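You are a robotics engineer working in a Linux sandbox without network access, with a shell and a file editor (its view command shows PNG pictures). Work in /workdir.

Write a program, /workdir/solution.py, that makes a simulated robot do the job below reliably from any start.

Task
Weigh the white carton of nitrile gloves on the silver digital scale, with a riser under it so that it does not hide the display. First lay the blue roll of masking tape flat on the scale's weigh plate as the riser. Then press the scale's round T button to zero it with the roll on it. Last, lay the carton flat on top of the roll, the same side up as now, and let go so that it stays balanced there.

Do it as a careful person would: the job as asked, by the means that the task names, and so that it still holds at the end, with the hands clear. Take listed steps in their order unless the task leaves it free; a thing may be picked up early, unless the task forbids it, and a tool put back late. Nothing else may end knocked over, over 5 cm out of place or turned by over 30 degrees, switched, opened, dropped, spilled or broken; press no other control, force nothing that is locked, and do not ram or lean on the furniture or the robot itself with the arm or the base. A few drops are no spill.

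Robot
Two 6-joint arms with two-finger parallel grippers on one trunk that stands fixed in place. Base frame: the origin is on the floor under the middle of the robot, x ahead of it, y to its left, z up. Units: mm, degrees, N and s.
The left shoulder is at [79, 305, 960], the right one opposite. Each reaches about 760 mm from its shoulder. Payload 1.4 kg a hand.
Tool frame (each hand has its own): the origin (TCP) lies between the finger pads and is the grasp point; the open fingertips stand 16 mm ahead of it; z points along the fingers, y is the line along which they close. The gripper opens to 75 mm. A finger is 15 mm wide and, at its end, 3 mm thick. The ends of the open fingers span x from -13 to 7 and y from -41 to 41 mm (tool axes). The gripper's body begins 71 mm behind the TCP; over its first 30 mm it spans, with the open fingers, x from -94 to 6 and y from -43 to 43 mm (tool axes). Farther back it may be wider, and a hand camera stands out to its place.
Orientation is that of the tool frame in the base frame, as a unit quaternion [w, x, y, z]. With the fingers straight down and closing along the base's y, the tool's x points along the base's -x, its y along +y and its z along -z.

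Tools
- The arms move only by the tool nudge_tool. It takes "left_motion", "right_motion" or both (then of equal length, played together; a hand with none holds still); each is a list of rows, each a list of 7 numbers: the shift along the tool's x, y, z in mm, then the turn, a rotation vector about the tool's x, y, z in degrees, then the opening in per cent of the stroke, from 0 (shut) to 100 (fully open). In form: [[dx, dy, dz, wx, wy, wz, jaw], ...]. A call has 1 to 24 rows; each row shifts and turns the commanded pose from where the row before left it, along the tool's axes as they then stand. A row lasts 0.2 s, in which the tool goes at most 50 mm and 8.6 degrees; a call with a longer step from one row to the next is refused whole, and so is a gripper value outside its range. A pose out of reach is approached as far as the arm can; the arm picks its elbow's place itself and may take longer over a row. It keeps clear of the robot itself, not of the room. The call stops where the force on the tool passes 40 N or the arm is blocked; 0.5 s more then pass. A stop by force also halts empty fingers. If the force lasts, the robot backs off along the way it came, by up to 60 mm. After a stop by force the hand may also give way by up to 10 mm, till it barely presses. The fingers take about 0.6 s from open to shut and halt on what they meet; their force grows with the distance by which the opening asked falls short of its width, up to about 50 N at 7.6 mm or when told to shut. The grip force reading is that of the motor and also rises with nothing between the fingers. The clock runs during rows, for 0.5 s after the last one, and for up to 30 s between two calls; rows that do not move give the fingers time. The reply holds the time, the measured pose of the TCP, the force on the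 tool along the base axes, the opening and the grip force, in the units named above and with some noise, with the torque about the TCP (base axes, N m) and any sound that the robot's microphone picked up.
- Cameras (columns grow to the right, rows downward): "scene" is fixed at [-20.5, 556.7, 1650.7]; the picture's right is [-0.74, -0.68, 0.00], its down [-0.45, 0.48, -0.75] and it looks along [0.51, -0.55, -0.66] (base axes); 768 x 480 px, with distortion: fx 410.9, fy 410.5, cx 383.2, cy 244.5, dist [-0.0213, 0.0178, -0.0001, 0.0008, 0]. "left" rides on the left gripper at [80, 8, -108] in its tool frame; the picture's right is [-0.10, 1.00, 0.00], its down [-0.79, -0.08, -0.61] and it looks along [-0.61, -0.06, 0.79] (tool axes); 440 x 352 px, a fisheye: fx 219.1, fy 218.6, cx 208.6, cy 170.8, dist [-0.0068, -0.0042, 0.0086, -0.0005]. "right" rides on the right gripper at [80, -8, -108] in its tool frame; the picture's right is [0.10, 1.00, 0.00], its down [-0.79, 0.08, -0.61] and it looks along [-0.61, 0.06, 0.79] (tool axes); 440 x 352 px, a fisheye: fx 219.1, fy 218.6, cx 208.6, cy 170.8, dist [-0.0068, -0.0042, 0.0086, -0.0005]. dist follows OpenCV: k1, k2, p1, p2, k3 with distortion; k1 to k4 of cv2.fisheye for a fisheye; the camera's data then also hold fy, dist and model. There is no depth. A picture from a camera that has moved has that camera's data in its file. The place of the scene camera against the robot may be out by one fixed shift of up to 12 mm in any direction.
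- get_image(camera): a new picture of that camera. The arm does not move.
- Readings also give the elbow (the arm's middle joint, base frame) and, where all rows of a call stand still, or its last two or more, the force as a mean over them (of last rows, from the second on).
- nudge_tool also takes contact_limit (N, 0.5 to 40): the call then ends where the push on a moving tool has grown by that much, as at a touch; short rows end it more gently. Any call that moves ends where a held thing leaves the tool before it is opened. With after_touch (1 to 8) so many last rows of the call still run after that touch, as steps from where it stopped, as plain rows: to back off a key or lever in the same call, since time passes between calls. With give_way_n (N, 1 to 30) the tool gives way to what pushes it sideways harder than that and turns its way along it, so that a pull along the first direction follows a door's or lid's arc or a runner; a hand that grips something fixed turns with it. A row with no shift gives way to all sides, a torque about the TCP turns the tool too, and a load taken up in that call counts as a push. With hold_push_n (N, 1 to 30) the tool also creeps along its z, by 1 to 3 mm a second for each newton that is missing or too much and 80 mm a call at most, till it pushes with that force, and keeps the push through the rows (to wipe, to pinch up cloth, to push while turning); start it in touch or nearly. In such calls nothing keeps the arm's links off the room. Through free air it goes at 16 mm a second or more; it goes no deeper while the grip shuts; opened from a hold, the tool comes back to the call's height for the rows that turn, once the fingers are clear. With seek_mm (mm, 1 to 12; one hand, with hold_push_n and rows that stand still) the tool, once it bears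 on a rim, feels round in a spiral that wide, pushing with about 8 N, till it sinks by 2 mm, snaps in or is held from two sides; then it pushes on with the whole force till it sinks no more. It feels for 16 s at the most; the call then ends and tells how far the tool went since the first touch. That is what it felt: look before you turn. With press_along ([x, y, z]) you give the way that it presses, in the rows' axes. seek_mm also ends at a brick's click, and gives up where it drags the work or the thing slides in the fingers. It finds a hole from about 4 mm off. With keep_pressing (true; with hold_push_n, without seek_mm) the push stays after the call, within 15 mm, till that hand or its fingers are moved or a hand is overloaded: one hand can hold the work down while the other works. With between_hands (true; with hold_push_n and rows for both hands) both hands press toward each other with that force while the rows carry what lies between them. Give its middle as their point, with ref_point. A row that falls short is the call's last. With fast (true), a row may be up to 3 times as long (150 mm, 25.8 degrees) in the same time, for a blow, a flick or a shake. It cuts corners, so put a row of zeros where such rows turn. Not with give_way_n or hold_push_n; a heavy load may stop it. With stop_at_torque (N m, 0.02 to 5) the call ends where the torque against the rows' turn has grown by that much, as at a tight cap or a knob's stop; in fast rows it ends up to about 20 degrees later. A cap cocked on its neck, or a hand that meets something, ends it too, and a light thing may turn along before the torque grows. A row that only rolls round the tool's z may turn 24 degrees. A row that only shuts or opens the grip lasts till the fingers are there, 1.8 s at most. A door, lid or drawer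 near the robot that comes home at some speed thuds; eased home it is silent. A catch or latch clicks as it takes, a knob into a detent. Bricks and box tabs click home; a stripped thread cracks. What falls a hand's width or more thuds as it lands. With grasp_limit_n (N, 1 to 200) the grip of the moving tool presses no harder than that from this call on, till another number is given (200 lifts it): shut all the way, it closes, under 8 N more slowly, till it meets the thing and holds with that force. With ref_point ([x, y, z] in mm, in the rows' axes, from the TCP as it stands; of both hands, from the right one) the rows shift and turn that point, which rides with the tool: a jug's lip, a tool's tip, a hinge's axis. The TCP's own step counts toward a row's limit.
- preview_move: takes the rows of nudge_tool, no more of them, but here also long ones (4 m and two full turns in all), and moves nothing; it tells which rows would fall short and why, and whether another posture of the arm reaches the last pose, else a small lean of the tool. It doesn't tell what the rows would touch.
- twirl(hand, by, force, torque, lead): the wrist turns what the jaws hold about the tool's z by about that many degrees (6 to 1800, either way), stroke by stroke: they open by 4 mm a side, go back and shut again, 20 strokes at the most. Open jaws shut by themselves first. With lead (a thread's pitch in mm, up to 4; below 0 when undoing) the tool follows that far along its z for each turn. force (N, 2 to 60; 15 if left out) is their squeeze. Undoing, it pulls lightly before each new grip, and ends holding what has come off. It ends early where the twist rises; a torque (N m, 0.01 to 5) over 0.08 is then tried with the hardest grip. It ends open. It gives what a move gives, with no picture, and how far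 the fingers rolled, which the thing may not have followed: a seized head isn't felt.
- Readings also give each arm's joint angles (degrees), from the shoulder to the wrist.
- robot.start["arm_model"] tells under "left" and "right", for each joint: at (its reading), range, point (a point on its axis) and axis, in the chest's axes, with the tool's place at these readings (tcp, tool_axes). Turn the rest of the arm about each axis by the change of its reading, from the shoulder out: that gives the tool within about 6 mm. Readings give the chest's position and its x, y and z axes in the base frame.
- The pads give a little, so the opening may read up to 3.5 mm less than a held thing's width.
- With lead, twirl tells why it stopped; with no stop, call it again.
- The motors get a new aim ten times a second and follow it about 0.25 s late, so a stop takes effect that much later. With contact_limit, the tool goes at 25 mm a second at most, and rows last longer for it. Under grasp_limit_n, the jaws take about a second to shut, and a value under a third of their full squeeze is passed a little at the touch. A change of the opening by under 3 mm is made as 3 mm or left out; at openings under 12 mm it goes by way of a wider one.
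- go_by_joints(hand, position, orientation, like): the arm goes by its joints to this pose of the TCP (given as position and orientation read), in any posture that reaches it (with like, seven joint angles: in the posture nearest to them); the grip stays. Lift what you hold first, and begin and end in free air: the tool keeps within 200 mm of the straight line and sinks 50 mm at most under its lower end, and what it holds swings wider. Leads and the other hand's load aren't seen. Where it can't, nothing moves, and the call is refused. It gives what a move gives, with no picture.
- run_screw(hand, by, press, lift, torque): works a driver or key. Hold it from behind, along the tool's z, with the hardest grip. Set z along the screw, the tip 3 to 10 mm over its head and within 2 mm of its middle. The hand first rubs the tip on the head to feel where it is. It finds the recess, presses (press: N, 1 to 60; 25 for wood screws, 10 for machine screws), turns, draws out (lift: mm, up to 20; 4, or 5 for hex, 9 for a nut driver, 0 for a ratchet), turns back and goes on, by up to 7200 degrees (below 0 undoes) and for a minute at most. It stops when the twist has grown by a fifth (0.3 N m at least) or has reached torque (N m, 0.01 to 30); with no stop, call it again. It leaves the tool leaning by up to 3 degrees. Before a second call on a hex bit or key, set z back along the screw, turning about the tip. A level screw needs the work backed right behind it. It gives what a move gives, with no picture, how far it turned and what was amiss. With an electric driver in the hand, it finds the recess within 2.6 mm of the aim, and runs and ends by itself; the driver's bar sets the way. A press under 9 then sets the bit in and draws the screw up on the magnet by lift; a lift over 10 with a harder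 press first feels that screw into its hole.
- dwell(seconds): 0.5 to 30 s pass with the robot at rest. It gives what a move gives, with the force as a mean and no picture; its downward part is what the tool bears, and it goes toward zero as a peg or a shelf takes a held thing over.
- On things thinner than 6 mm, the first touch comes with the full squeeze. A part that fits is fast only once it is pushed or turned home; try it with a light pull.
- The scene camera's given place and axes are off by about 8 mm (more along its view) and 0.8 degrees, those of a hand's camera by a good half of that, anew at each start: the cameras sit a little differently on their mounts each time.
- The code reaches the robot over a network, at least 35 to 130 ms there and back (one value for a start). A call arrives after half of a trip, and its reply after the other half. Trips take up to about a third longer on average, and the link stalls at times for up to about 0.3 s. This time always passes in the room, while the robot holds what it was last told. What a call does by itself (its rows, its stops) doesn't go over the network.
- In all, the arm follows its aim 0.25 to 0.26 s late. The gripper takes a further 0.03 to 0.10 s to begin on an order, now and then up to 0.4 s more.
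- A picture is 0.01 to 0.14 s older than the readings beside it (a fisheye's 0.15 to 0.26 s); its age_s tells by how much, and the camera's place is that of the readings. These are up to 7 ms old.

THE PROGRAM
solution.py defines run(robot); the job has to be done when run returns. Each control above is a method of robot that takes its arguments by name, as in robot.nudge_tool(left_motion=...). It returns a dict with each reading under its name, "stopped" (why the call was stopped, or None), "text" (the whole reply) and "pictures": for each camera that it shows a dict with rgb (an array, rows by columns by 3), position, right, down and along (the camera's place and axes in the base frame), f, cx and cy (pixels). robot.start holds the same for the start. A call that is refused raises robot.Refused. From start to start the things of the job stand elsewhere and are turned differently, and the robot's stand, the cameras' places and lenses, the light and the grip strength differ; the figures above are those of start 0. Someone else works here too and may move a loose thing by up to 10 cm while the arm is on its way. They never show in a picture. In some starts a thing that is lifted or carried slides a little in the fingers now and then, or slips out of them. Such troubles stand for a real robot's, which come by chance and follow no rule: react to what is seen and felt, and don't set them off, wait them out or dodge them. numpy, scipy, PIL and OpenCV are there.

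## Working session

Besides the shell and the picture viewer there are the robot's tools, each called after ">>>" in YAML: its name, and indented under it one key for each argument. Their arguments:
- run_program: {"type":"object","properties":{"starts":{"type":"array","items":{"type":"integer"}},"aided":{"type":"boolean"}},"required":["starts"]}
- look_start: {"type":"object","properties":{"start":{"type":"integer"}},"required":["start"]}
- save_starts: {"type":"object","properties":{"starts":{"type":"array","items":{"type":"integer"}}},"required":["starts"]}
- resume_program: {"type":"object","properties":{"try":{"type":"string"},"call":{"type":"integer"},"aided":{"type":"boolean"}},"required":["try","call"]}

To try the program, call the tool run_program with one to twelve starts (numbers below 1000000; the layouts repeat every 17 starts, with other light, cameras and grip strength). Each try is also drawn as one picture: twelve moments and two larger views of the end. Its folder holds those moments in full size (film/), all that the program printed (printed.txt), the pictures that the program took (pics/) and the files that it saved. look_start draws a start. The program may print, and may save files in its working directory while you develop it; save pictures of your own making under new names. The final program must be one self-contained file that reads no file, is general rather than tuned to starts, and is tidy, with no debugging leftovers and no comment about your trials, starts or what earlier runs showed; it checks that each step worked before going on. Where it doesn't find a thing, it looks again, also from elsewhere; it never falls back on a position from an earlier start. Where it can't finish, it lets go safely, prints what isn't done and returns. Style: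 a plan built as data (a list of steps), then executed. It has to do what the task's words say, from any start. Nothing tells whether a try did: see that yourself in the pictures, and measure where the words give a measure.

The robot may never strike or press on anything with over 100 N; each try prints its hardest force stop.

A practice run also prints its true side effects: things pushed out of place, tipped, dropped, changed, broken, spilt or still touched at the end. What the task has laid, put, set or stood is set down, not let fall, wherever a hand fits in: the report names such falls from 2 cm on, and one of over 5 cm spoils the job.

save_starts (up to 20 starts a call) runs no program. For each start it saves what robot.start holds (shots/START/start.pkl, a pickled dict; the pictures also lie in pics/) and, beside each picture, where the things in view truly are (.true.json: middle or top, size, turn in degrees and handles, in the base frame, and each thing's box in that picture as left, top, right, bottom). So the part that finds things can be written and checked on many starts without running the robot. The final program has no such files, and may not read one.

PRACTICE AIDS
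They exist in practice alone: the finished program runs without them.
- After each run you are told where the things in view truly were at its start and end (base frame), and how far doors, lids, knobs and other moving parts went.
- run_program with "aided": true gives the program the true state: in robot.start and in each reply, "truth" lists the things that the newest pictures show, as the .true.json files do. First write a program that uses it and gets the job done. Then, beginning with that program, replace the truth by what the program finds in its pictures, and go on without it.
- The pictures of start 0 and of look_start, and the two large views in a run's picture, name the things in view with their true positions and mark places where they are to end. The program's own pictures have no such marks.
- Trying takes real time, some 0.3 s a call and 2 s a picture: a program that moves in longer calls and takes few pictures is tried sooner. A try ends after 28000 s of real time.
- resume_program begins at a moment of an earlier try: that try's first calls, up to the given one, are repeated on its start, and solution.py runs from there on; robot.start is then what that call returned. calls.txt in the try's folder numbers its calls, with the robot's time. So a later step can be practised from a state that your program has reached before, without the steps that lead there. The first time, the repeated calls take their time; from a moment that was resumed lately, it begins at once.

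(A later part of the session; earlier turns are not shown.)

```bash
cd /workdir; ls; ls dev; wc -l dev/p*.py solution.py; cat dev/build.sh; cat dev/trace.py dev/guard.py
```

```text
__pycache__
dev
pics
runs
shots
solution.py
start0
build.sh
cam.py
cartonposes.pkl
e1.py
e2.py
e3.py
guard.py
kin.py
lib0.py
lib1.py
mock.py
mont.py
p0_head.py
p1_geom.py
p2_view.py
p3_roll.py
p4_scale.py
p5_carton.py
p6_arm.py
p7_plan.py
p8_job.py
reach.py
side0.npy
sideT.npy
t1.py
t2.py
t3.py
t4.py
t5.py
t6.py
tex1.py
tex2.py
trace.py
v1.py
v2.py
v3.py
v4.py
v5.py
v6.py
v7.py
v8.py
v9.py
vt.py
words.txt
     4 dev/p0_head.py
   142 dev/p1_geom.py
   203 dev/p2_view.py
    36 dev/p3_roll.py
    89 dev/p4_scale.py
   119 dev/p5_carton.py
   173 dev/p6_arm.py
   246 dev/p7_plan.py
   416 dev/p8_job.py
  1478 solution.py
  2906 total
#!/bin/bash
# dev build (default) or final build
cd /workdir/dev
if [ "$1" = final ]; then cat p[0-8]_*.py | grep -v 'TRACE(' > ../solution.py; else cat p[0-8]_*.py trace.py guard.py > ../solution.py; fi
python3 -m py_compile ../solution.py && wc -l ../solution.py


import pickle as _pickle
_LOG = []
_ROBOT = [None]
def TRACE(kind, *a):
    f = lambda v, n=1: np.round(np.asarray(v, float), n).tolist()
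    if kind == "move":
        arm, goal, stopped = a; p = arm.pose
        print(f" t{arm.readings['t']:.0f} {arm.hand[0]} ->", f(goal.p, 0), "err", f(p.p - goal.p), f(rotvec(p.R @ goal.R.T)), "sl%.0f" % arm.slack(goal), "F", f(arm.reading("contact_force"), 0), "w", arm.opening, stopped or "", "SHORT" if any("reach" in k for k in arm.readings) else "")
        for k in [k for k in arm.readings if "reach" in k]: del arm.readings[k]
        for k in [k for k in arm.readings if "sound" in k or "microph" in k or "hear" in k]: print("   SOUND", k, arm.readings.pop(k))
    elif kind == "grip": print(" grip", a[0].jaw, a[0].opening, a[0].reading("finger_force"))
    elif kind == "look":
        arm, picture, view = a
        _LOG.append(dict(hand=arm.hand, picture=picture, pose=(view.pose.p, view.pose.R), doubt=view.doubt, clear=view.clear > .5, tool=(arm.pose.p, arm.pose.R), opening=arm.opening, t=arm.readings["t"]))
        print(f"  look #{len(_LOG) - 1}")
    elif kind == "snap": a[0].look()
    elif kind == "learn": print("   learn miss", f(a[2]), "off", f(a[0].offsets))
    elif kind == "found": print("   found", a[0], *((f(a[1].pose.p), f(rotvec(a[1].pose.R)), "q%.2f" % a[1].quality) if a[1] else ("NONE",)))
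    elif kind == "held":
        job, s = a
        if s:
            was = job.arm.pose @ job.held
            print("   held", job.holding, f(s.pose.p), "moved", f(s.pose.p - was.p), f(rotvec(s.pose.R @ was.R.T)), "q%.2f" % s.quality, "w", job.arm.opening)
        else: print("   held NONE w", job.arm.opening)
    elif kind == "display": pass
    elif kind == "print":
        if a[1] < .9: print("   print", f(a, 2))
    else: print("  ", kind, *[f(x, 2) if isinstance(x, (np.ndarray, float)) else x for x in a])

_plain_run = run
def run(robot):
    try: _plain_run(robot)
    finally: _pickle.dump(_LOG, open("views.pkl", "wb"))


import os as _os, threading as _threading, signal as _signal
_inner_run = run
def run(robot):
    def _late(*a): raise TimeoutError('watchdog')
    try:
        _signal.signal(_signal.SIGALRM, _late); _signal.alarm(1200)
    except Exception as e: print('no alarm', e)
    t = _threading.Timer(1260, lambda: _os._exit(3)); t.daemon = True; t.start()
    try: _inner_run(robot)
    finally:
        t.cancel()
        try: _signal.alarm(0)
        except Exception: pass
```

```bash
cd /workdir/dev; cat p0_head.py p1_geom.py p2_view.py
```

```text
"""Weigh the glove carton: roll of tape onto the scale, press T, carton onto the roll.

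Units are mm, degrees and N. Poses are in the robot's base frame unless named otherwise.
"""
import math
from dataclasses import dataclass
from itertools import product
from typing import Callable

import cv2
import numpy as np
from scipy import ndimage
from scipy.spatial.transform import Rotation

UP = np.array([0.0, 0.0, 1.0])


# ---------------------------------------------------------------- geometry

def vec(*values):
    return np.array(values, float)


def unit(v):
    return v / np.linalg.norm(v, axis=-1, keepdims=True)


def rot(rotvec):
    """Rotation matrix of a rotation vector in degrees."""
    return cv2.Rodrigues(np.radians(np.asarray(rotvec, float)))[0]


def rotvec(matrix):
    return np.degrees(Rotation.from_matrix(matrix).as_rotvec())


def rot_z(angle):
    return rot([0, 0, angle])


def heading(v):
    return math.degrees(math.atan2(v[1], v[0]))


def wrap(angle, period=360):
    return (angle + period / 2) % period - period / 2


def angle_about(axis, a, b):
    """Turn about the axis that takes direction a towards direction b."""
    a, b = a - axis * (a @ axis), b - axis * (b @ axis)
    return math.degrees(math.atan2(axis @ np.cross(a, b), a @ b))


def turn_between(a, b):
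    """Smallest rotation that takes unit vector a to unit vector b."""
    axis = np.cross(a, b)
    sine = np.linalg.norm(axis)
    return rot(axis / max(sine, 1e-9) * math.degrees(math.atan2(sine, a @ b)))


def flat_distance(a, b):
    return math.hypot(a[0] - b[0], a[1] - b[1])


@dataclass
class Pose:
    p: np.ndarray
    R: np.ndarray

    def __matmul__(self, other):
        return Pose(self.p + self.R @ other.p, self.R @ other.R)

    def __call__(self, points):
        return np.asarray(points, float) @ self.R.T + self.p

    def inv(self):
        return Pose(-self.R.T @ self.p, self.R.T)

    def shifted(self, shift):
        return Pose(self.p + shift, self.R)

    def turned(self, turn, pivot):
        return Pose(pivot + turn @ (self.p - pivot), turn @ self.R)

    @property
    def yaw(self):
        return heading(self.R[:, 0])


def level(position, yaw=0.0):
    return Pose(np.array(position, float), rot_z(yaw))


def attitude(azimuth, tilt, roll=0.0):
    """Tool axes with the fingers tilted from straight down towards the azimuth."""
    return rot_z(azimuth) @ rot([0, -tilt, 0]) @ np.diag([-1.0, 1.0, -1.0]) @ rot_z(roll)


class Kinematics:
    """One arm: a turning base, three joints that pitch in one plane, wrist yaw and wrist roll."""

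    JOINTS = [0, 1, 3, 4, 5, 6]

    def __init__(self, start, hand):
        model = start["arm_model"][hand]
        chest = Pose(vec(*start["chest position"]), np.array(start["chest axes"], float).T)
        self.rest = vec(*model["at"])[self.JOINTS]
        self.range = np.array(model["range"], float)[self.JOINTS]
        self.points = chest(model["point"])[self.JOINTS]
        self.axes = unit(np.array(model["axis"], float)[self.JOINTS] @ chest.R.T)
        self.tool = chest @ Pose(vec(*model["tcp"]), rot(rotvec(np.array(model["tool_axes"], float).T)))
        self.base = self.points[0]
        wrist = self.points[5] + self.axes[5] * ((self.points[4] - self.points[5]) @ self.axes[5])
        self.wrist = self.tool.inv()(wrist)
        self.ahead = np.cross(self.axes[1], UP)
        # In the arm's plane a point is the complex number reach + i * height.
        chain = [complex((p - self.base) @ self.ahead, p[2]) for p in (*self.points[1:4], wrist)]
        self.shoulder, self.links = chain[0], np.diff(chain)

    def forward(self, joints):
        pose = level([0, 0, 0])
        for point, axis, angle in zip(self.points, self.axes, joints - self.rest):
            turn = rot(axis * angle)
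            pose = pose @ Pose(point - turn @ point, turn)
        return pose @ self.tool

    def inverse(self, pose, offsets=0.0):
        """Joint angles, and the slack: degrees from their readings to a limit, or mm to full stretch."""
        wrist = pose(self.wrist)
        ahead = unit((wrist - self.base) * [1, 1, 0])
        last = complex(pose.R[:, 2] @ ahead, pose.R[2, 2])
        upper, fore, short = np.abs(self.links)
        span = complex((wrist - self.base) @ ahead, wrist[2]) - short * last / max(abs(last), 1e-9) - self.shoulder
        lift = math.acos(np.clip((upper ** 2 + abs(span) ** 2 - fore ** 2) / (2 * upper * abs(span)), -1, 1))
        first = upper * np.exp(1j * (np.angle(span) + lift))
        pitch = -np.angle(np.array([first, span - first, last]) / self.links, deg=True)
        change = [angle_about(self.axes[0], self.ahead, ahead), *wrap(np.diff(pitch, prepend=0))]
        left = (rot(self.axes[0] * change[0]) @ rot(self.axes[1] * pitch[2])).T @ pose.R @ self.tool.R.T
        change.append(angle_about(self.axes[4], self.axes[5], left @ self.axes[5]))
        left = rot(self.axes[4] * change[4]).T @ left
        change.append(angle_about(self.axes[5], self.axes[4], left @ self.axes[4]))
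        joints = self.rest + change
        joints[5] = wrap(joints[5])
        room = np.minimum(joints - offsets - self.range[:, 0], self.range[:, 1] - joints + offsets)
        return joints, min(room.min(), upper + fore - abs(span))


# ---------------------------------------------------------------- the things and the gripper

BENCH = 940.0

# The roll's frame lies in the middle of its lower face.
ROLL_RADIUS, ROLL_BLUE_FROM, ROLL_WALL, ROLL_HEIGHT = 56.0, 41.0, 47.0, 25.0

# The scale's frame lies in the middle of its weigh plate, with x away from the display.
PLATE = BENCH + 18
SCALE_MIDDLE, SCALE_HALF, SCALE_CORNER = vec(-18, 0, 0), vec(110, 85), 18.0
DISPLAY, DISPLAY_HALF = vec(-104, 0, 0), vec(12.5, 29)
BUTTON, BUTTON_RADIUS = vec(-104, -55, 2), 9.0

# The carton's frame lies in its middle, with x away from the printed side that faces the robot.
CARTON_HALF = vec(61, 107.5, 33)
BIN_HALF = vec(117.5, 75, 62.5)
CARTON_ON_BIN = BENCH + 2 * BIN_HALF[2] + CARTON_HALF[2]

# A finger in the tool frame, y counted outward from its pad.
FINGER_BACK = np.array([[7, 3, 16], [7, 6.3, -6], [7, 16, -32], [7, 24.5, -52], [7, 24.5, -65]])
FINGER_PAD = np.array([[-4, 0, 15], [-22, 0, -9], [-35, 0, -30], [-44, 0, -46], [-52, 0, -60]], float)
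STROKE = 75.0


def polyline(corners, spacing):
    corners = np.asarray(corners, float)
    run = np.r_[0, np.cumsum(np.linalg.norm(np.diff(corners, axis=0), axis=1))]
    at = np.linspace(0, run[-1], max(2, round(run[-1] / spacing) + 1))
    return np.column_stack([np.interp(at, run, axis) for axis in corners.T])


def arc(centre, radius, first=0.0, last=355.0, count=60):
    angles = np.radians(np.linspace(first, last, count))
    return centre + radius * np.column_stack([np.cos(angles), np.sin(angles), 0 * angles])


def finger(points, side, opening):
    return (points + [0, opening / 2, 0]) * [1, side, 1]


# ---------------------------------------------------------------- pictures

def camera_pose(picture):
    axes = np.array([picture["right"], picture["down"], picture["along"]], float).T
    return Pose(vec(*picture["position"]), rot(rotvec(axes)))


class View:
    """A picture, the place it was taken from, and which of its pixels show the room."""

    def __init__(self, picture, pose, doubt=(25.0, 1.0)):
        self.pose, self.doubt = pose, doubt
        self.focal, self.centre = vec(picture["f"], picture["fy"]), vec(picture["cx"], picture["cy"])
        self.dist, self.fisheye = picture["dist"], picture["model"] == "fisheye"
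        red, green, blue = cv2.split(np.asarray(picture["rgb"], np.float32))
        self.red = red
        self.light = np.log((red + green + blue) / 3 + 12)
        self.blue = (blue - red) / (blue + red + 30)
        self.green = (2 * green - red - blue) / (2 * green + red + blue + 60)
        self.clear = np.zeros_like(red)
        self.clear[1:-1, 1:-1] = 1
        if self.fisheye:
            rows, columns = np.indices(red.shape)
            self.clear[np.hypot(columns - self.centre[0], rows - self.centre[1]) > 225] = 0

    def project(self, points):
        x, y, z = np.moveaxis(self.pose.inv()(points), -1, 0)
        off = np.hypot(x, y) + 1e-9
        angle = np.minimum(np.arctan2(off, z), 1.4 if self.fisheye else 1.1)
        if self.fisheye:
            radius = angle * np.polyval([*self.dist[::-1], 1], angle ** 2)
            return np.stack([x, y], -1) * (radius / off)[..., None] * self.focal + self.centre
        k1, k2, p1, p2, k3 = self.dist
        x, y, square = x * np.tan(angle) / off, y * np.tan(angle) / off, np.tan(angle) ** 2
        gain = np.polyval([k3, k2, k1, 1], square) + 2 * (p1 * y + p2 * x)
        return np.stack([x * gain + p2 * square, y * gain + p1 * square], -1) * self.focal + self.centre

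    def hide(self, points, margin=5):
        """Leave out what lies behind the convex body with these corners."""
        hull = cv2.convexHull(np.round(self.project(points)).astype(np.int32))
        cv2.fillConvexPoly(self.clear, hull, 0)
        cv2.polylines(self.clear, [hull], True, 0, 2 * margin)

    def sample(self, image, points):
        """The image's values at points in space, and whether the points are in sight."""
        pixels = self.project(points)
        return pick(image, pixels), pick(self.clear, pixels) > 0.99

    def rectify(self, image, frame, half, cell):
        """A square-on picture of the frame's xy plane, x along its columns and y along its rows."""
        x, y = grid(half, cell)
        values, seen = self.sample(image, frame(np.stack([x, y, 0 * x], -1)))
        return halved(values), np.float32(halved(seen) > 0.99)

    def span(self, point, size):
        """How many pixels a thing of this size covers at that point."""
        return size * self.focal[0] / np.linalg.norm(point - self.pose.p)

    def height_doubt(self, point):
        return math.hypot(self.doubt[0], math.radians(self.doubt[1]) * flat_distance(point, self.pose.p))


def grid(half, cell):
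    """Sample points, two by two to a cell, of a rectangle about the origin."""
    return np.meshgrid(*((np.arange(-2 * n, 2 * n + 2) - 0.5) * cell / 2 for n in np.round(vec(*half) / cell)))


def halved(image):
    return cv2.resize(np.float32(image), None, fx=0.5, fy=0.5, interpolation=cv2.INTER_AREA)


def pick(image, pixels):
    grid = np.float32(pixels).reshape(-1, pixels.shape[-2], 2)
    return cv2.remap(image, grid, None, cv2.INTER_LINEAR).reshape(pixels.shape[:-1])


def blur(image, sigma, weight=None):
    if weight is None:
        return cv2.GaussianBlur(image, (0, 0), sigma)
    return blur(image * weight, sigma) / (blur(weight, sigma) + 1e-6)


def peaks(score, frame, cell, count, apart):
    """The places of the highest local maxima of a rectified picture, with their scores."""
    tops = np.argwhere((score == ndimage.maximum_filter(score, 2 * round(apart / cell) + 1)) & (score > 0))
    tops = sorted(tops, key=lambda top: -score[tuple(top)])[:count]
    middle = (np.array(score.shape) - 1) / 2
    return [(frame([*((top - middle) * cell)[::-1], 0]), float(score[tuple(top)])) for top in tops]


@dataclass
class Sighting:
    pose: Pose
    covariance: np.ndarray
    quality: float


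@dataclass
class Edge:
    """A line on a thing; the image is higher on its left by about `step` (either side if not `signed`)."""
    image: np.ndarray
    points: np.ndarray
    step: float
    signed: bool = True


def twisted(pose, twist):
    return Pose(pose.p + twist[:3], rot(twist[3:]) @ pose.R)


def jacobian(function, at, step=0.2):
    here = function(at)
    return here, np.column_stack([(function(at + step * e) - here) / step for e in np.eye(len(at))])


def trace(view, pose, edge, reach):
    """Search across a projected edge: normals, the places found, and their weights."""
    pixels = view.project(pose(edge.points))
    along = unit(np.gradient(pixels, axis=0) + 1e-9)
    normals = np.column_stack([along[:, 1], -along[:, 0]])
    offsets = np.arange(-reach - 1, reach + 1.01, 0.25)
    across = pixels[:, None] + offsets[:, None] * normals[:, None]
    profile = ndimage.gaussian_filter(pick(edge.image, across), (0.7, 1.5), mode="nearest")
    rise = profile[:, 8:] - profile[:, :-8]
    rise = rise if edge.signed else np.abs(rise)
    offsets = offsets[4:-4]
    best = np.argmax(rise * np.exp(-0.5 * (offsets / (1.2 * reach)) ** 2), axis=1)
    around = np.abs(offsets - offsets[best, None]) <= 1
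    strength = np.max(rise * around, axis=1)
    crest = around * np.maximum(rise - 0.7 * strength[:, None], 0) + 1e-9 * around
    found = pixels + normals * (crest @ offsets / crest.sum(axis=1))[:, None]
    seen = (pick(view.clear, found[:, None] + normals[:, None] * [[-2], [0], [2]]) > 0.99).all(axis=1)
    return normals, found, np.clip(strength / edge.step, 0, 1) ** 2 * seen, seen


def fit_edges(view, guess, doubt, edges_at, reaches):
    """Move a thing's pose, within `doubt` (three shifts, three turns), till its edges meet the picture's."""
    twist, prior = np.zeros(6), np.diag(1 / np.square(doubt))
    for reach in reaches:
        pose = twisted(guess, twist)
        edges = edges_at(view, pose)
        points = np.vstack([edge.points for edge in edges])
        normals, found, weights, seen = map(np.concatenate, zip(*(trace(view, pose, e, reach) for e in edges)))
        for _ in range(4):
            miss, slope = jacobian(
                lambda t: np.sum((view.project(twisted(guess, t)(points)) - found) * normals, axis=1), twist)
            trust = weights / (1 + (miss / (0.35 * reach)) ** 2)
            weighted = slope.T * trust / (0.5 * reach) ** 2
            information = weighted @ slope + prior
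            twist = twist - np.linalg.solve(information, weighted @ miss + prior @ twist)
    quality = np.sum(weights * (np.abs(miss) < 1)) / max(seen.sum(), 0.45 * len(seen))
    return Sighting(twisted(guess, twist), np.linalg.inv(information), float(quality))


def level_doubt(view, point, turn):
    shift = 2 * view.height_doubt(point) + 30
    return vec(shift, shift, view.height_doubt(point), view.doubt[1], view.doubt[1], turn)


def narrowing(first, last=2.0):
    return [*np.geomspace(max(first, last), last, 4), last]
```

```bash
cd /workdir/dev; cat p6_arm.py p7_plan.py
```

```text
# ---------------------------------------------------------------- an arm

class Trouble(Exception):
    """A step did not work out as it should."""


def finger_edges(view, opening):
    edges = []
    for side in (-1, 1):
        back = polyline(finger(FINGER_BACK[:4], side, opening), 3)[:-4]
        pad = polyline(finger(FINGER_PAD[:3], side, opening), 3)[1:-4]
        edges += [Edge(view.light, back[::side], 0.3), Edge(view.light, pad[::-side], 0.3)]
    return edges


class Arm:
    """An arm and its camera. `pose` is where the hand truly is, as far as the pictures have shown.

    The true joints differ from their readings by offsets. These are estimated with a Kalman filter from
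    things that are known to lie level at a known height.
    """

    OFFSET_DOUBT = vec(1.0, 1.2, 1.5, 2.5, 2.0, 2.0)
    DEAD_BAND = vec(0.3, 0.55, 0.6, 0.45, 0.35, 0.5)

    def __init__(self, robot, hand, readings):
        self.robot, self.hand, self.readings = robot, hand, readings
        self.side = 1 if hand == "left" else -1
        self.kinematics = Kinematics(robot.start, hand)
        self.mount = self.reported.inv() @ camera_pose(robot.start["pictures"][hand])
        self.offsets, self.covariance = np.zeros(6), np.diag(self.OFFSET_DOUBT ** 2)
        self.last_look = self.joints
        self.lag = np.zeros(6)
        self.jaw = STROKE

    def reading(self, name):
        return self.readings[f"{self.hand}_{name}"]

    @property
    def reported(self):
        w, x, y, z = self.reading("orientation")
        return Pose(vec(*self.reading("position")), Rotation.from_quat([x, y, z, w]).as_matrix())

    @property
    def joints(self):
        return self.kinematics.inverse(self.reported)[0]

    @property
    def pose(self):
        return self.kinematics.forward(self.joints + self.offsets)

    @property
    def opening(self):
        return self.reading("gripper_width")

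    def slack(self, *poses):
        return min(self.kinematics.inverse(pose, self.offsets)[1] for pose in poses)

    # Seeing

    def effect(self, point):
        """How a thing that the camera sees at the point shifts and turns per degree of each offset."""
        joints = self.joints + self.offsets
        here = self.kinematics.forward(joints).inv()
        changes = [self.kinematics.forward(joints + e) @ here for e in np.eye(6)]
        return np.array([[*(change(point) - point), *rotvec(change.R)] for change in changes]).T

    def look(self):
        travel = np.linalg.norm(self.joints - self.last_look)
        self.loosen(0.08 + min(0.012 * travel, 0.8))
        self.last_look = self.joints
        picture = self.robot.get_image(camera=self.hand)["pictures"][self.hand]
        hand = self.pose
        effect = self.effect(hand.p)
        spread = np.sqrt(np.diag(effect @ self.covariance @ effect.T))
        view = View(picture, hand @ self.mount, (spread[2] + 3, spread[3:5].max() + 0.5))
        solid = np.vstack([FINGER_BACK, FINGER_BACK * [1, 0, 1], FINGER_PAD])
        for side in (-1, 1):
            view.hide(hand(finger(solid, side, self.opening)))
        view.hide(hand(np.array([[x, y, z] for x in (6, -94) for y in (-66, 66) for z in (-62, -100)])))
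        TRACE("look", self, picture, view)
        return view

    def find_camera(self):
        """Correct the camera's place on the gripper by where the open fingers show in its picture."""
        view = View(self.robot.get_image(camera=self.hand)["pictures"][self.hand], self.mount)
        fingers = fit_edges(view, level([0, 0, 0]), vec(5, 5, 5, 0.3, 0.3, 0.3),
                            lambda v, _: finger_edges(v, self.opening), narrowing(14))
        TRACE("fingers", self.hand, fingers.pose.p, fingers.quality)
        if fingers.quality > 0.6:
            self.mount = fingers.pose.inv() @ self.mount
        return fingers.quality > 0.6

    def loosen(self, degrees):
        self.covariance = self.covariance + np.diag((degrees * vec(0.4, 0.6, 0.7, 1, 0.8, 0.8)) ** 2)

    def learn(self, sighting, height):
        """Take in that the thing just seen lies level at this height; returns its corrected pose."""
        seen, before = sighting.pose, self.pose
        miss = vec(height - seen.p[2], *rotvec(turn_between(seen.R[:, 2], UP))[:2])
        effect = self.effect(seen.p)[2:5]
        distance = np.linalg.norm(seen.p - before(self.mount.p))
        noise = sighting.covariance[2:5, 2:5] + np.diag((vec(1.0, 0.5, 0.5) * max(1, distance / 200) ** 2) ** 2)
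        gain = self.covariance @ effect.T @ np.linalg.inv(effect @ self.covariance @ effect.T + noise)
        self.offsets = self.offsets + gain @ miss
        self.covariance = (np.eye(6) - gain @ effect) @ self.covariance
        TRACE("learn", self, sighting, miss)
        return self.pose @ before.inv() @ seen

    # Moving

    def route(self, goal, straight, step):
        """Joint readings along the way to the goal, starting and ending gently."""
        start = self.pose
        first, last = (self.kinematics.inverse(pose)[0] for pose in (start, goal))
        turn = rotvec(goal.R @ start.R.T)
        length = max(np.linalg.norm(goal.p - start.p), 6 * np.linalg.norm(turn), 6 * np.abs(last - first).max())
        count = math.ceil(1.6 * length / step)
        shares = 0.5 - 0.5 * np.cos(np.linspace(0, math.pi, count + 1)[1:])
        if not straight:
            return [first + share * (last - first) - self.offsets for share in shares]
        poses = [Pose(start.p + share * (goal.p - start.p), rot(share * turn) @ start.R) for share in shares]
        return [self.kinematics.inverse(pose)[0] - self.offsets for pose in poses]

    def rows(self, route):
        """Rows that follow the route, each joint led by its dead band so that friction leaves it on target."""
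        resting = self.joints
        aim, rows = self.kinematics.forward(resting + self.lag), []
        for joints in route:
            turning = np.abs(joints - resting) > 0.1
            self.lag = np.where(turning, np.sign(joints - resting) * self.DEAD_BAND, self.lag)
            resting = np.where(turning, joints, resting)
            step = aim.inv() @ self.kinematics.forward(resting + self.lag)
            aim = aim @ step
            turn = rotvec(step.R)
            parts = math.ceil(max(np.linalg.norm(step.p) / 48, np.linalg.norm(turn) / 8.4, 1e-9))
            rows += [[*map(float, rot(-turn * i / parts) @ step.p / parts), *map(float, turn / parts),
                      self.jaw_percent] for i in range(parts)]
        return rows

    @property
    def jaw_percent(self):
        return float(100 * self.jaw / STROKE)

    def still(self, count):
        return [[0, 0, 0, 0, 0, 0, self.jaw_percent]] * count

    def send(self, rows, **options):
        """Play the rows; returns why the robot stopped them, or None."""
        for first in range(0, len(rows), 24):
            reply = self.robot.nudge_tool(**{f"{self.hand}_motion": rows[first:first + 24]}, **options)
            self.readings.update(reply)
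            if reply["stopped"]:
                self.lag = np.zeros(6)
                return reply["stopped"]
        return None

    def move(self, goal, straight=True, step=35, within=None, may_touch=False):
        """Go to the goal; with `within`, correct the end a few times till it is that near."""
        for _ in range(4 if within else 1):
            stopped = self.send(self.rows(self.route(goal, straight, step)) + self.still(1))
            TRACE("move", self, goal, stopped)
            if stopped and not may_touch:
                raise Trouble(f"the {self.hand} arm was stopped: {stopped}")
            if stopped or not within or np.linalg.norm(self.pose.p - goal.p) < within:
                break

    def grip(self, opening, **options):
        self.jaw = opening
        self.send(self.still(2), **options)
        TRACE("grip", self)


# ---------------------------------------------------------------- choosing grips and ways

ROLL_JAW = 48.0
TIP = vec(7, 0, 16)

# Balls (x, y, z, radius) that stand for the gripper's body, camera and wrist, with some air around them.
BODY = np.array([*([x, y, z, 6] for x in (6, -44, -94) for y in (-43, 0, 43) for z in (-68, -101)),
                 [80, 0, -108, 25], [40, 0, -125, 18], *([-44, 0, z, 42] for z in (-125, -155, -185))])
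FINGER = np.vstack([polyline(FINGER_BACK, 12), polyline(FINGER_BACK * [1, 0, 1], 12), polyline(FINGER_PAD, 15)])

# The middle and the half size of the box around each thing, in its own frame.
BOXES = {"roll": (ROLL_HEIGHT / 2 * UP, vec(ROLL_RADIUS, ROLL_RADIUS, ROLL_HEIGHT / 2)),
         "scale": (SCALE_MIDDLE - 9 * UP, vec(*SCALE_HALF, 9)),
         "carton": (0 * UP, CARTON_HALF),
         "bin": (0 * UP, BIN_HALF)}


def box_gap(points, pose, half):
    outside = np.abs(pose.inv()(points)) - half
    return np.linalg.norm(np.maximum(outside, 0), axis=1) + np.minimum(outside.max(axis=1), 0)


def box_corners(half):
    return np.array(list(product((-1, 1), repeat=3))) * half


def cheapest(options, works):
    """The (cost, option) of least cost that works; (inf, None) if there is none."""
    return next((pair for pair in sorted(options, key=lambda pair: pair[0]) if works(pair[1])), (math.inf, None))


def outward(arm, point):
    return unit((point - arm.kinematics.base) * [1, 1, 0])


def backed_off(arm, pose, back, up):
    return pose.shifted(up * UP - back * outward(arm, pose.p))


def resting(arm, azimuth=None):
    """The hand drawn in and held high: out to its own side, or facing the azimuth."""
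    azimuth = 22 * arm.side if azimuth is None else azimuth
    place = arm.kinematics.base * [1, 1, 0] + rot_z(azimuth) @ [260, 0, BENCH + 190]
    return Pose(place, attitude(azimuth, 35))


@dataclass
class Scene:
    """Where the things were last seen."""
    roll: Pose = None
    scale: Pose = None
    carton: Pose = None
    bin: Pose = None

    def gap(self, hand, opening, ignore=None):
        """The least room between the hand and the bench or the things on it."""
        fingers = np.vstack([finger(FINGER, side, opening) for side in (-1, 1)])
        points, radii = hand(np.vstack([BODY[:, :3], fingers])), np.r_[BODY[:, 3], np.zeros(len(fingers))]
        gaps = [points[:, 2] - BENCH]
        for name, (middle, half) in BOXES.items():
            if name != ignore and getattr(self, name):
                gaps.append(box_gap(points, getattr(self, name) @ level(middle), half))
        return (np.min(gaps, axis=0) - radii).min()

    def allows(self, arm, poses, opening, slack, gap, ignore=None):
        return all(arm.slack(pose) >= slack and self.gap(pose, opening, ignore) >= gap for pose in poses)

    def under(self, point):
        """The height of what a thing at this point would lie on."""
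        on_scale = self.scale and np.all(np.abs(self.scale.inv()(point) - SCALE_MIDDLE)[:2] < SCALE_HALF)
        return PLATE if on_scale else BENCH


def overlooking(scene, arm, point):
    """A pose from which the hand's camera looks down on the point and what lies in front of it."""
    def hand(option):
        back, up = option
        return backed_off(arm, Pose(point, attitude(heading(outward(arm, point)), 30)), back, up)

    options = [(back + 2 * up, (back, up)) for back in range(120, 400, 30) for up in (135, 175, 215)]
    option = cheapest(options, lambda o: scene.allows(arm, [hand(o)], STROKE, 8, 35))[1]
    return hand(option) if option else resting(arm, heading(outward(arm, point)))


def roll_grip(side, tilt, lean=0.0):
    """The hand in the roll's frame: one finger in the hole, one outside, both pointing along the wall."""
    height = 21 + 0.4 * ROLL_JAW * math.sin(math.radians(lean))
    return Pose(vec(0, side * ROLL_WALL, height), rot([-side * lean, 0, 0]) @ attitude(0, tilt))


def over_roll(arm, grip):
    return backed_off(arm, grip, 22, 42)


@dataclass
class RollTake:
    side: int
    tilt: float
    yaw: float
    lean: float

    def hand(self, roll):
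        axes = turn_between(UP, roll.R[:, 2]) @ rot_z(self.yaw)
        return Pose(roll.p, axes) @ roll_grip(self.side, self.tilt, self.lean)

    def works(self, scene, arm, roll, slack):
        hand = self.hand(roll)
        return scene.allows(arm, [hand, over_roll(arm, hand)], ROLL_JAW, slack, 0, "roll")


def plan_roll_take(scene, arm, roll, side, tilt):
    ahead = heading(outward(arm, roll.p))
    options = [(abs(swing) / 25 + lean / 2, RollTake(side, tilt, ahead + swing, lean))
               for swing in range(-60, 61, 10) for lean in (0, 8, 16, 24)]
    return cheapest(options, lambda take: take.works(scene, arm, roll, 5))


def plan_roll_release(scene, arm, place, held, slack):
    """The hand's pose that sets the held roll down at the place; at full stretch it tips or falls short a little."""
    out = outward(arm, place)

    def hand(option):
        swing, tip, short = option
        roll = level(place - short * out, heading(out) + swing)
        return roll.turned(rot(np.cross(out, UP) * tip), roll.p - ROLL_RADIUS * out) @ held.inv()

    options = [(abs(swing) / 25 + tip / 3 + short / 2, (swing, tip, short))
               for swing in range(-60, 61, 10) for tip in (0, 4, 8, 12) for short in (0, 7)]
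    cost, option = cheapest(options, lambda o: scene.allows(
        arm, [hand(o), over_roll(arm, hand(o))], ROLL_JAW, slack, -5, "roll"))
    return cost, option and hand(option)


def plan_roll_carry(scene, arm, roll, place):
    """The cheapest way for one arm to take the roll such that it can also set it down at the place."""
    best = (math.inf, None)
    if max(flat_distance(point, arm.kinematics.base) for point in (roll.p, place)) > 740:
        return best
    for tilt, side in product((35, 40, 30, 45, 22, 49), (arm.side, -arm.side)):
        cost = abs(tilt - 35) / 10 + max(0, tilt - 45) / 4
        if cost < best[0]:
            taking, take = plan_roll_take(scene, arm, roll, side, tilt)
            if cost + taking < best[0]:
                cost += taking + plan_roll_release(scene, arm, place, roll_grip(side, tilt).inv(), 5)[0]
                best = min(best, (cost, take), key=lambda pair: pair[0])
    return best


def plan_roll_move(scene, arms):
    """Which arm moves the roll next and where to, in the scale's frame: the plate, or a stop for the other arm."""
    options = [(plan_roll_carry(scene, arm, scene.roll, scene.scale.p)[0], arm, 0 * UP) for arm in arms]
    if min(option[0] for option in options) > 7:
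        for (first, second), side in product((arms, arms[::-1]), (1, -1)):
            stop = vec(-70, side * (SCALE_HALF[1] + ROLL_RADIUS + 25), BENCH - PLATE)
            place = scene.scale(stop)
            if box_gap(place[None], scene.bin, BIN_HALF)[0] > 2 * ROLL_RADIUS:
                options.append((5 + plan_roll_carry(scene, first, scene.roll, place)[0]
                                + plan_roll_carry(scene, second, level(place), scene.scale.p)[0], first, stop))
    cost, arm, target = min(options, key=lambda option: option[0])
    if math.isinf(cost):
        raise Trouble("the roll or the plate is out of reach")
    return arm, target


def on_button(scale, axes):
    """The hand with the lowest corner of its shut fingers on the button."""
    return Pose(scale(BUTTON + UP) - axes @ TIP, axes)


def over_button(arm, press):
    return backed_off(arm, press, 50, 70)


def plan_press(scene, arms):
    """The arm and the tool axes for pressing the button."""
    options = [(abs(tilt - 25) / 10 + abs(azimuth - scene.scale.yaw) / 40 + abs(swing) / 30 + 1.5 * rank,
                (arm, attitude(azimuth, tilt)))
               for rank, arm in enumerate(arms) for tilt in range(15, 46, 5) for swing in range(-30, 31, 15)
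               for azimuth in [heading(outward(arm, scene.scale(BUTTON))) + swing]]

    def works(option):
        arm, press = option[0], on_button(scene.scale, option[1])
        return (scene.allows(arm, [press], 0, 8, 0) and scene.allows(arm, [press.shifted(15 * UP)], 0, 8, 15)
                and scene.allows(arm, [over_button(arm, press)], 0, 5, 25))

    option = cheapest(options, works)[1]
    if not option:
        raise Trouble("the button is out of reach")
    return option


def carton_grip(end, swing, depth):
    """The hand in the carton's frame, jaws over and under the left (1) or right (-1) end that overhangs the bin."""
    axes = attitude(-end * swing, 90, -end * 90)
    return Pose(vec(depth - CARTON_HALF[0], end * (BIN_HALF[1] + 9), 0) - axes @ TIP, axes)


def beside_carton(carton, grip, room):
    """The hand drawn off the carton's end, with this much room at the fingertips."""
    away = unit(vec(0, np.sign(grip.p[1]), 0) - grip.R[:, 2])
    return carton @ grip.shifted(away * (CARTON_HALF[1] + room - abs(grip(TIP)[1])) / abs(away[1]))


def facing_carton(carton, grip, room):
    """The hand in line with its place beside the carton, but this far in front of the printed side."""
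    hand = carton.inv() @ beside_carton(carton, grip, 12)
    return carton @ hand.shifted(vec(-CARTON_HALF[0] - room - hand(TIP)[0], 0, 0))


def on_roll(scene, turn):
    return level(scene.roll.p + (ROLL_HEIGHT + CARTON_HALF[2]) * UP, scene.scale.yaw + turn)


def carried(scene, carton, grip):
    """The carton raised to pass over the bin; higher if the lower finger has to cross the bin too."""
    crossing = grip.p[1] * scene.bin.inv()(scene.scale.p)[1] < 0
    return level([*carton.p[:2], CARTON_ON_BIN + (46 if crossing else 22)], carton.yaw)


def plan_carton_release(scene, arm, grip, slack):
    """How far to turn the carton from square so that the hand can lay it on the roll and get away."""
    def works(turn):
        carton = on_roll(scene, turn)
        hand, inward = carton @ grip, carton.R[:, 1] * -np.sign(grip.p[1])
        poses = [hand, beside_carton(carton, grip, 15), carried(scene, carton, grip) @ grip]
        return (scene.allows(arm, poses, STROKE, slack, 0, "carton")
                and scene.gap(hand.shifted(5 * inward), STROKE, "carton") > 0)

    return cheapest([(abs(turn) / 5, turn) for turn in range(-20, 21, 5)], works)


def plan_carton(scene, arms):
    """The arm and its grip on the carton."""
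    best = (math.inf, None, None)
    for arm, end, swing, depth in product(arms, (1, -1), range(0, 46, 5), (75, 65, 55, 45)):
        grip = carton_grip(end, swing, depth)
        lifted = carried(scene, scene.carton, grip)
        cost = abs(swing - 20) / 15 + (75 - depth) / 15 + (lifted.p[2] - CARTON_ON_BIN) / 10
        poses = [scene.carton @ grip, beside_carton(scene.carton, grip, 12), facing_carton(scene.carton, grip, 90)]
        if cost < best[0] and scene.allows(arm, poses, STROKE, 10, 2) and arm.slack(lifted @ grip) > 10:
            best = min(best, (cost + plan_carton_release(scene, arm, grip, 12)[0], arm, grip), key=lambda b: b[0])
    if best[1] is None:
        raise Trouble("the carton or the roll is out of reach")
    return best[1:]
```

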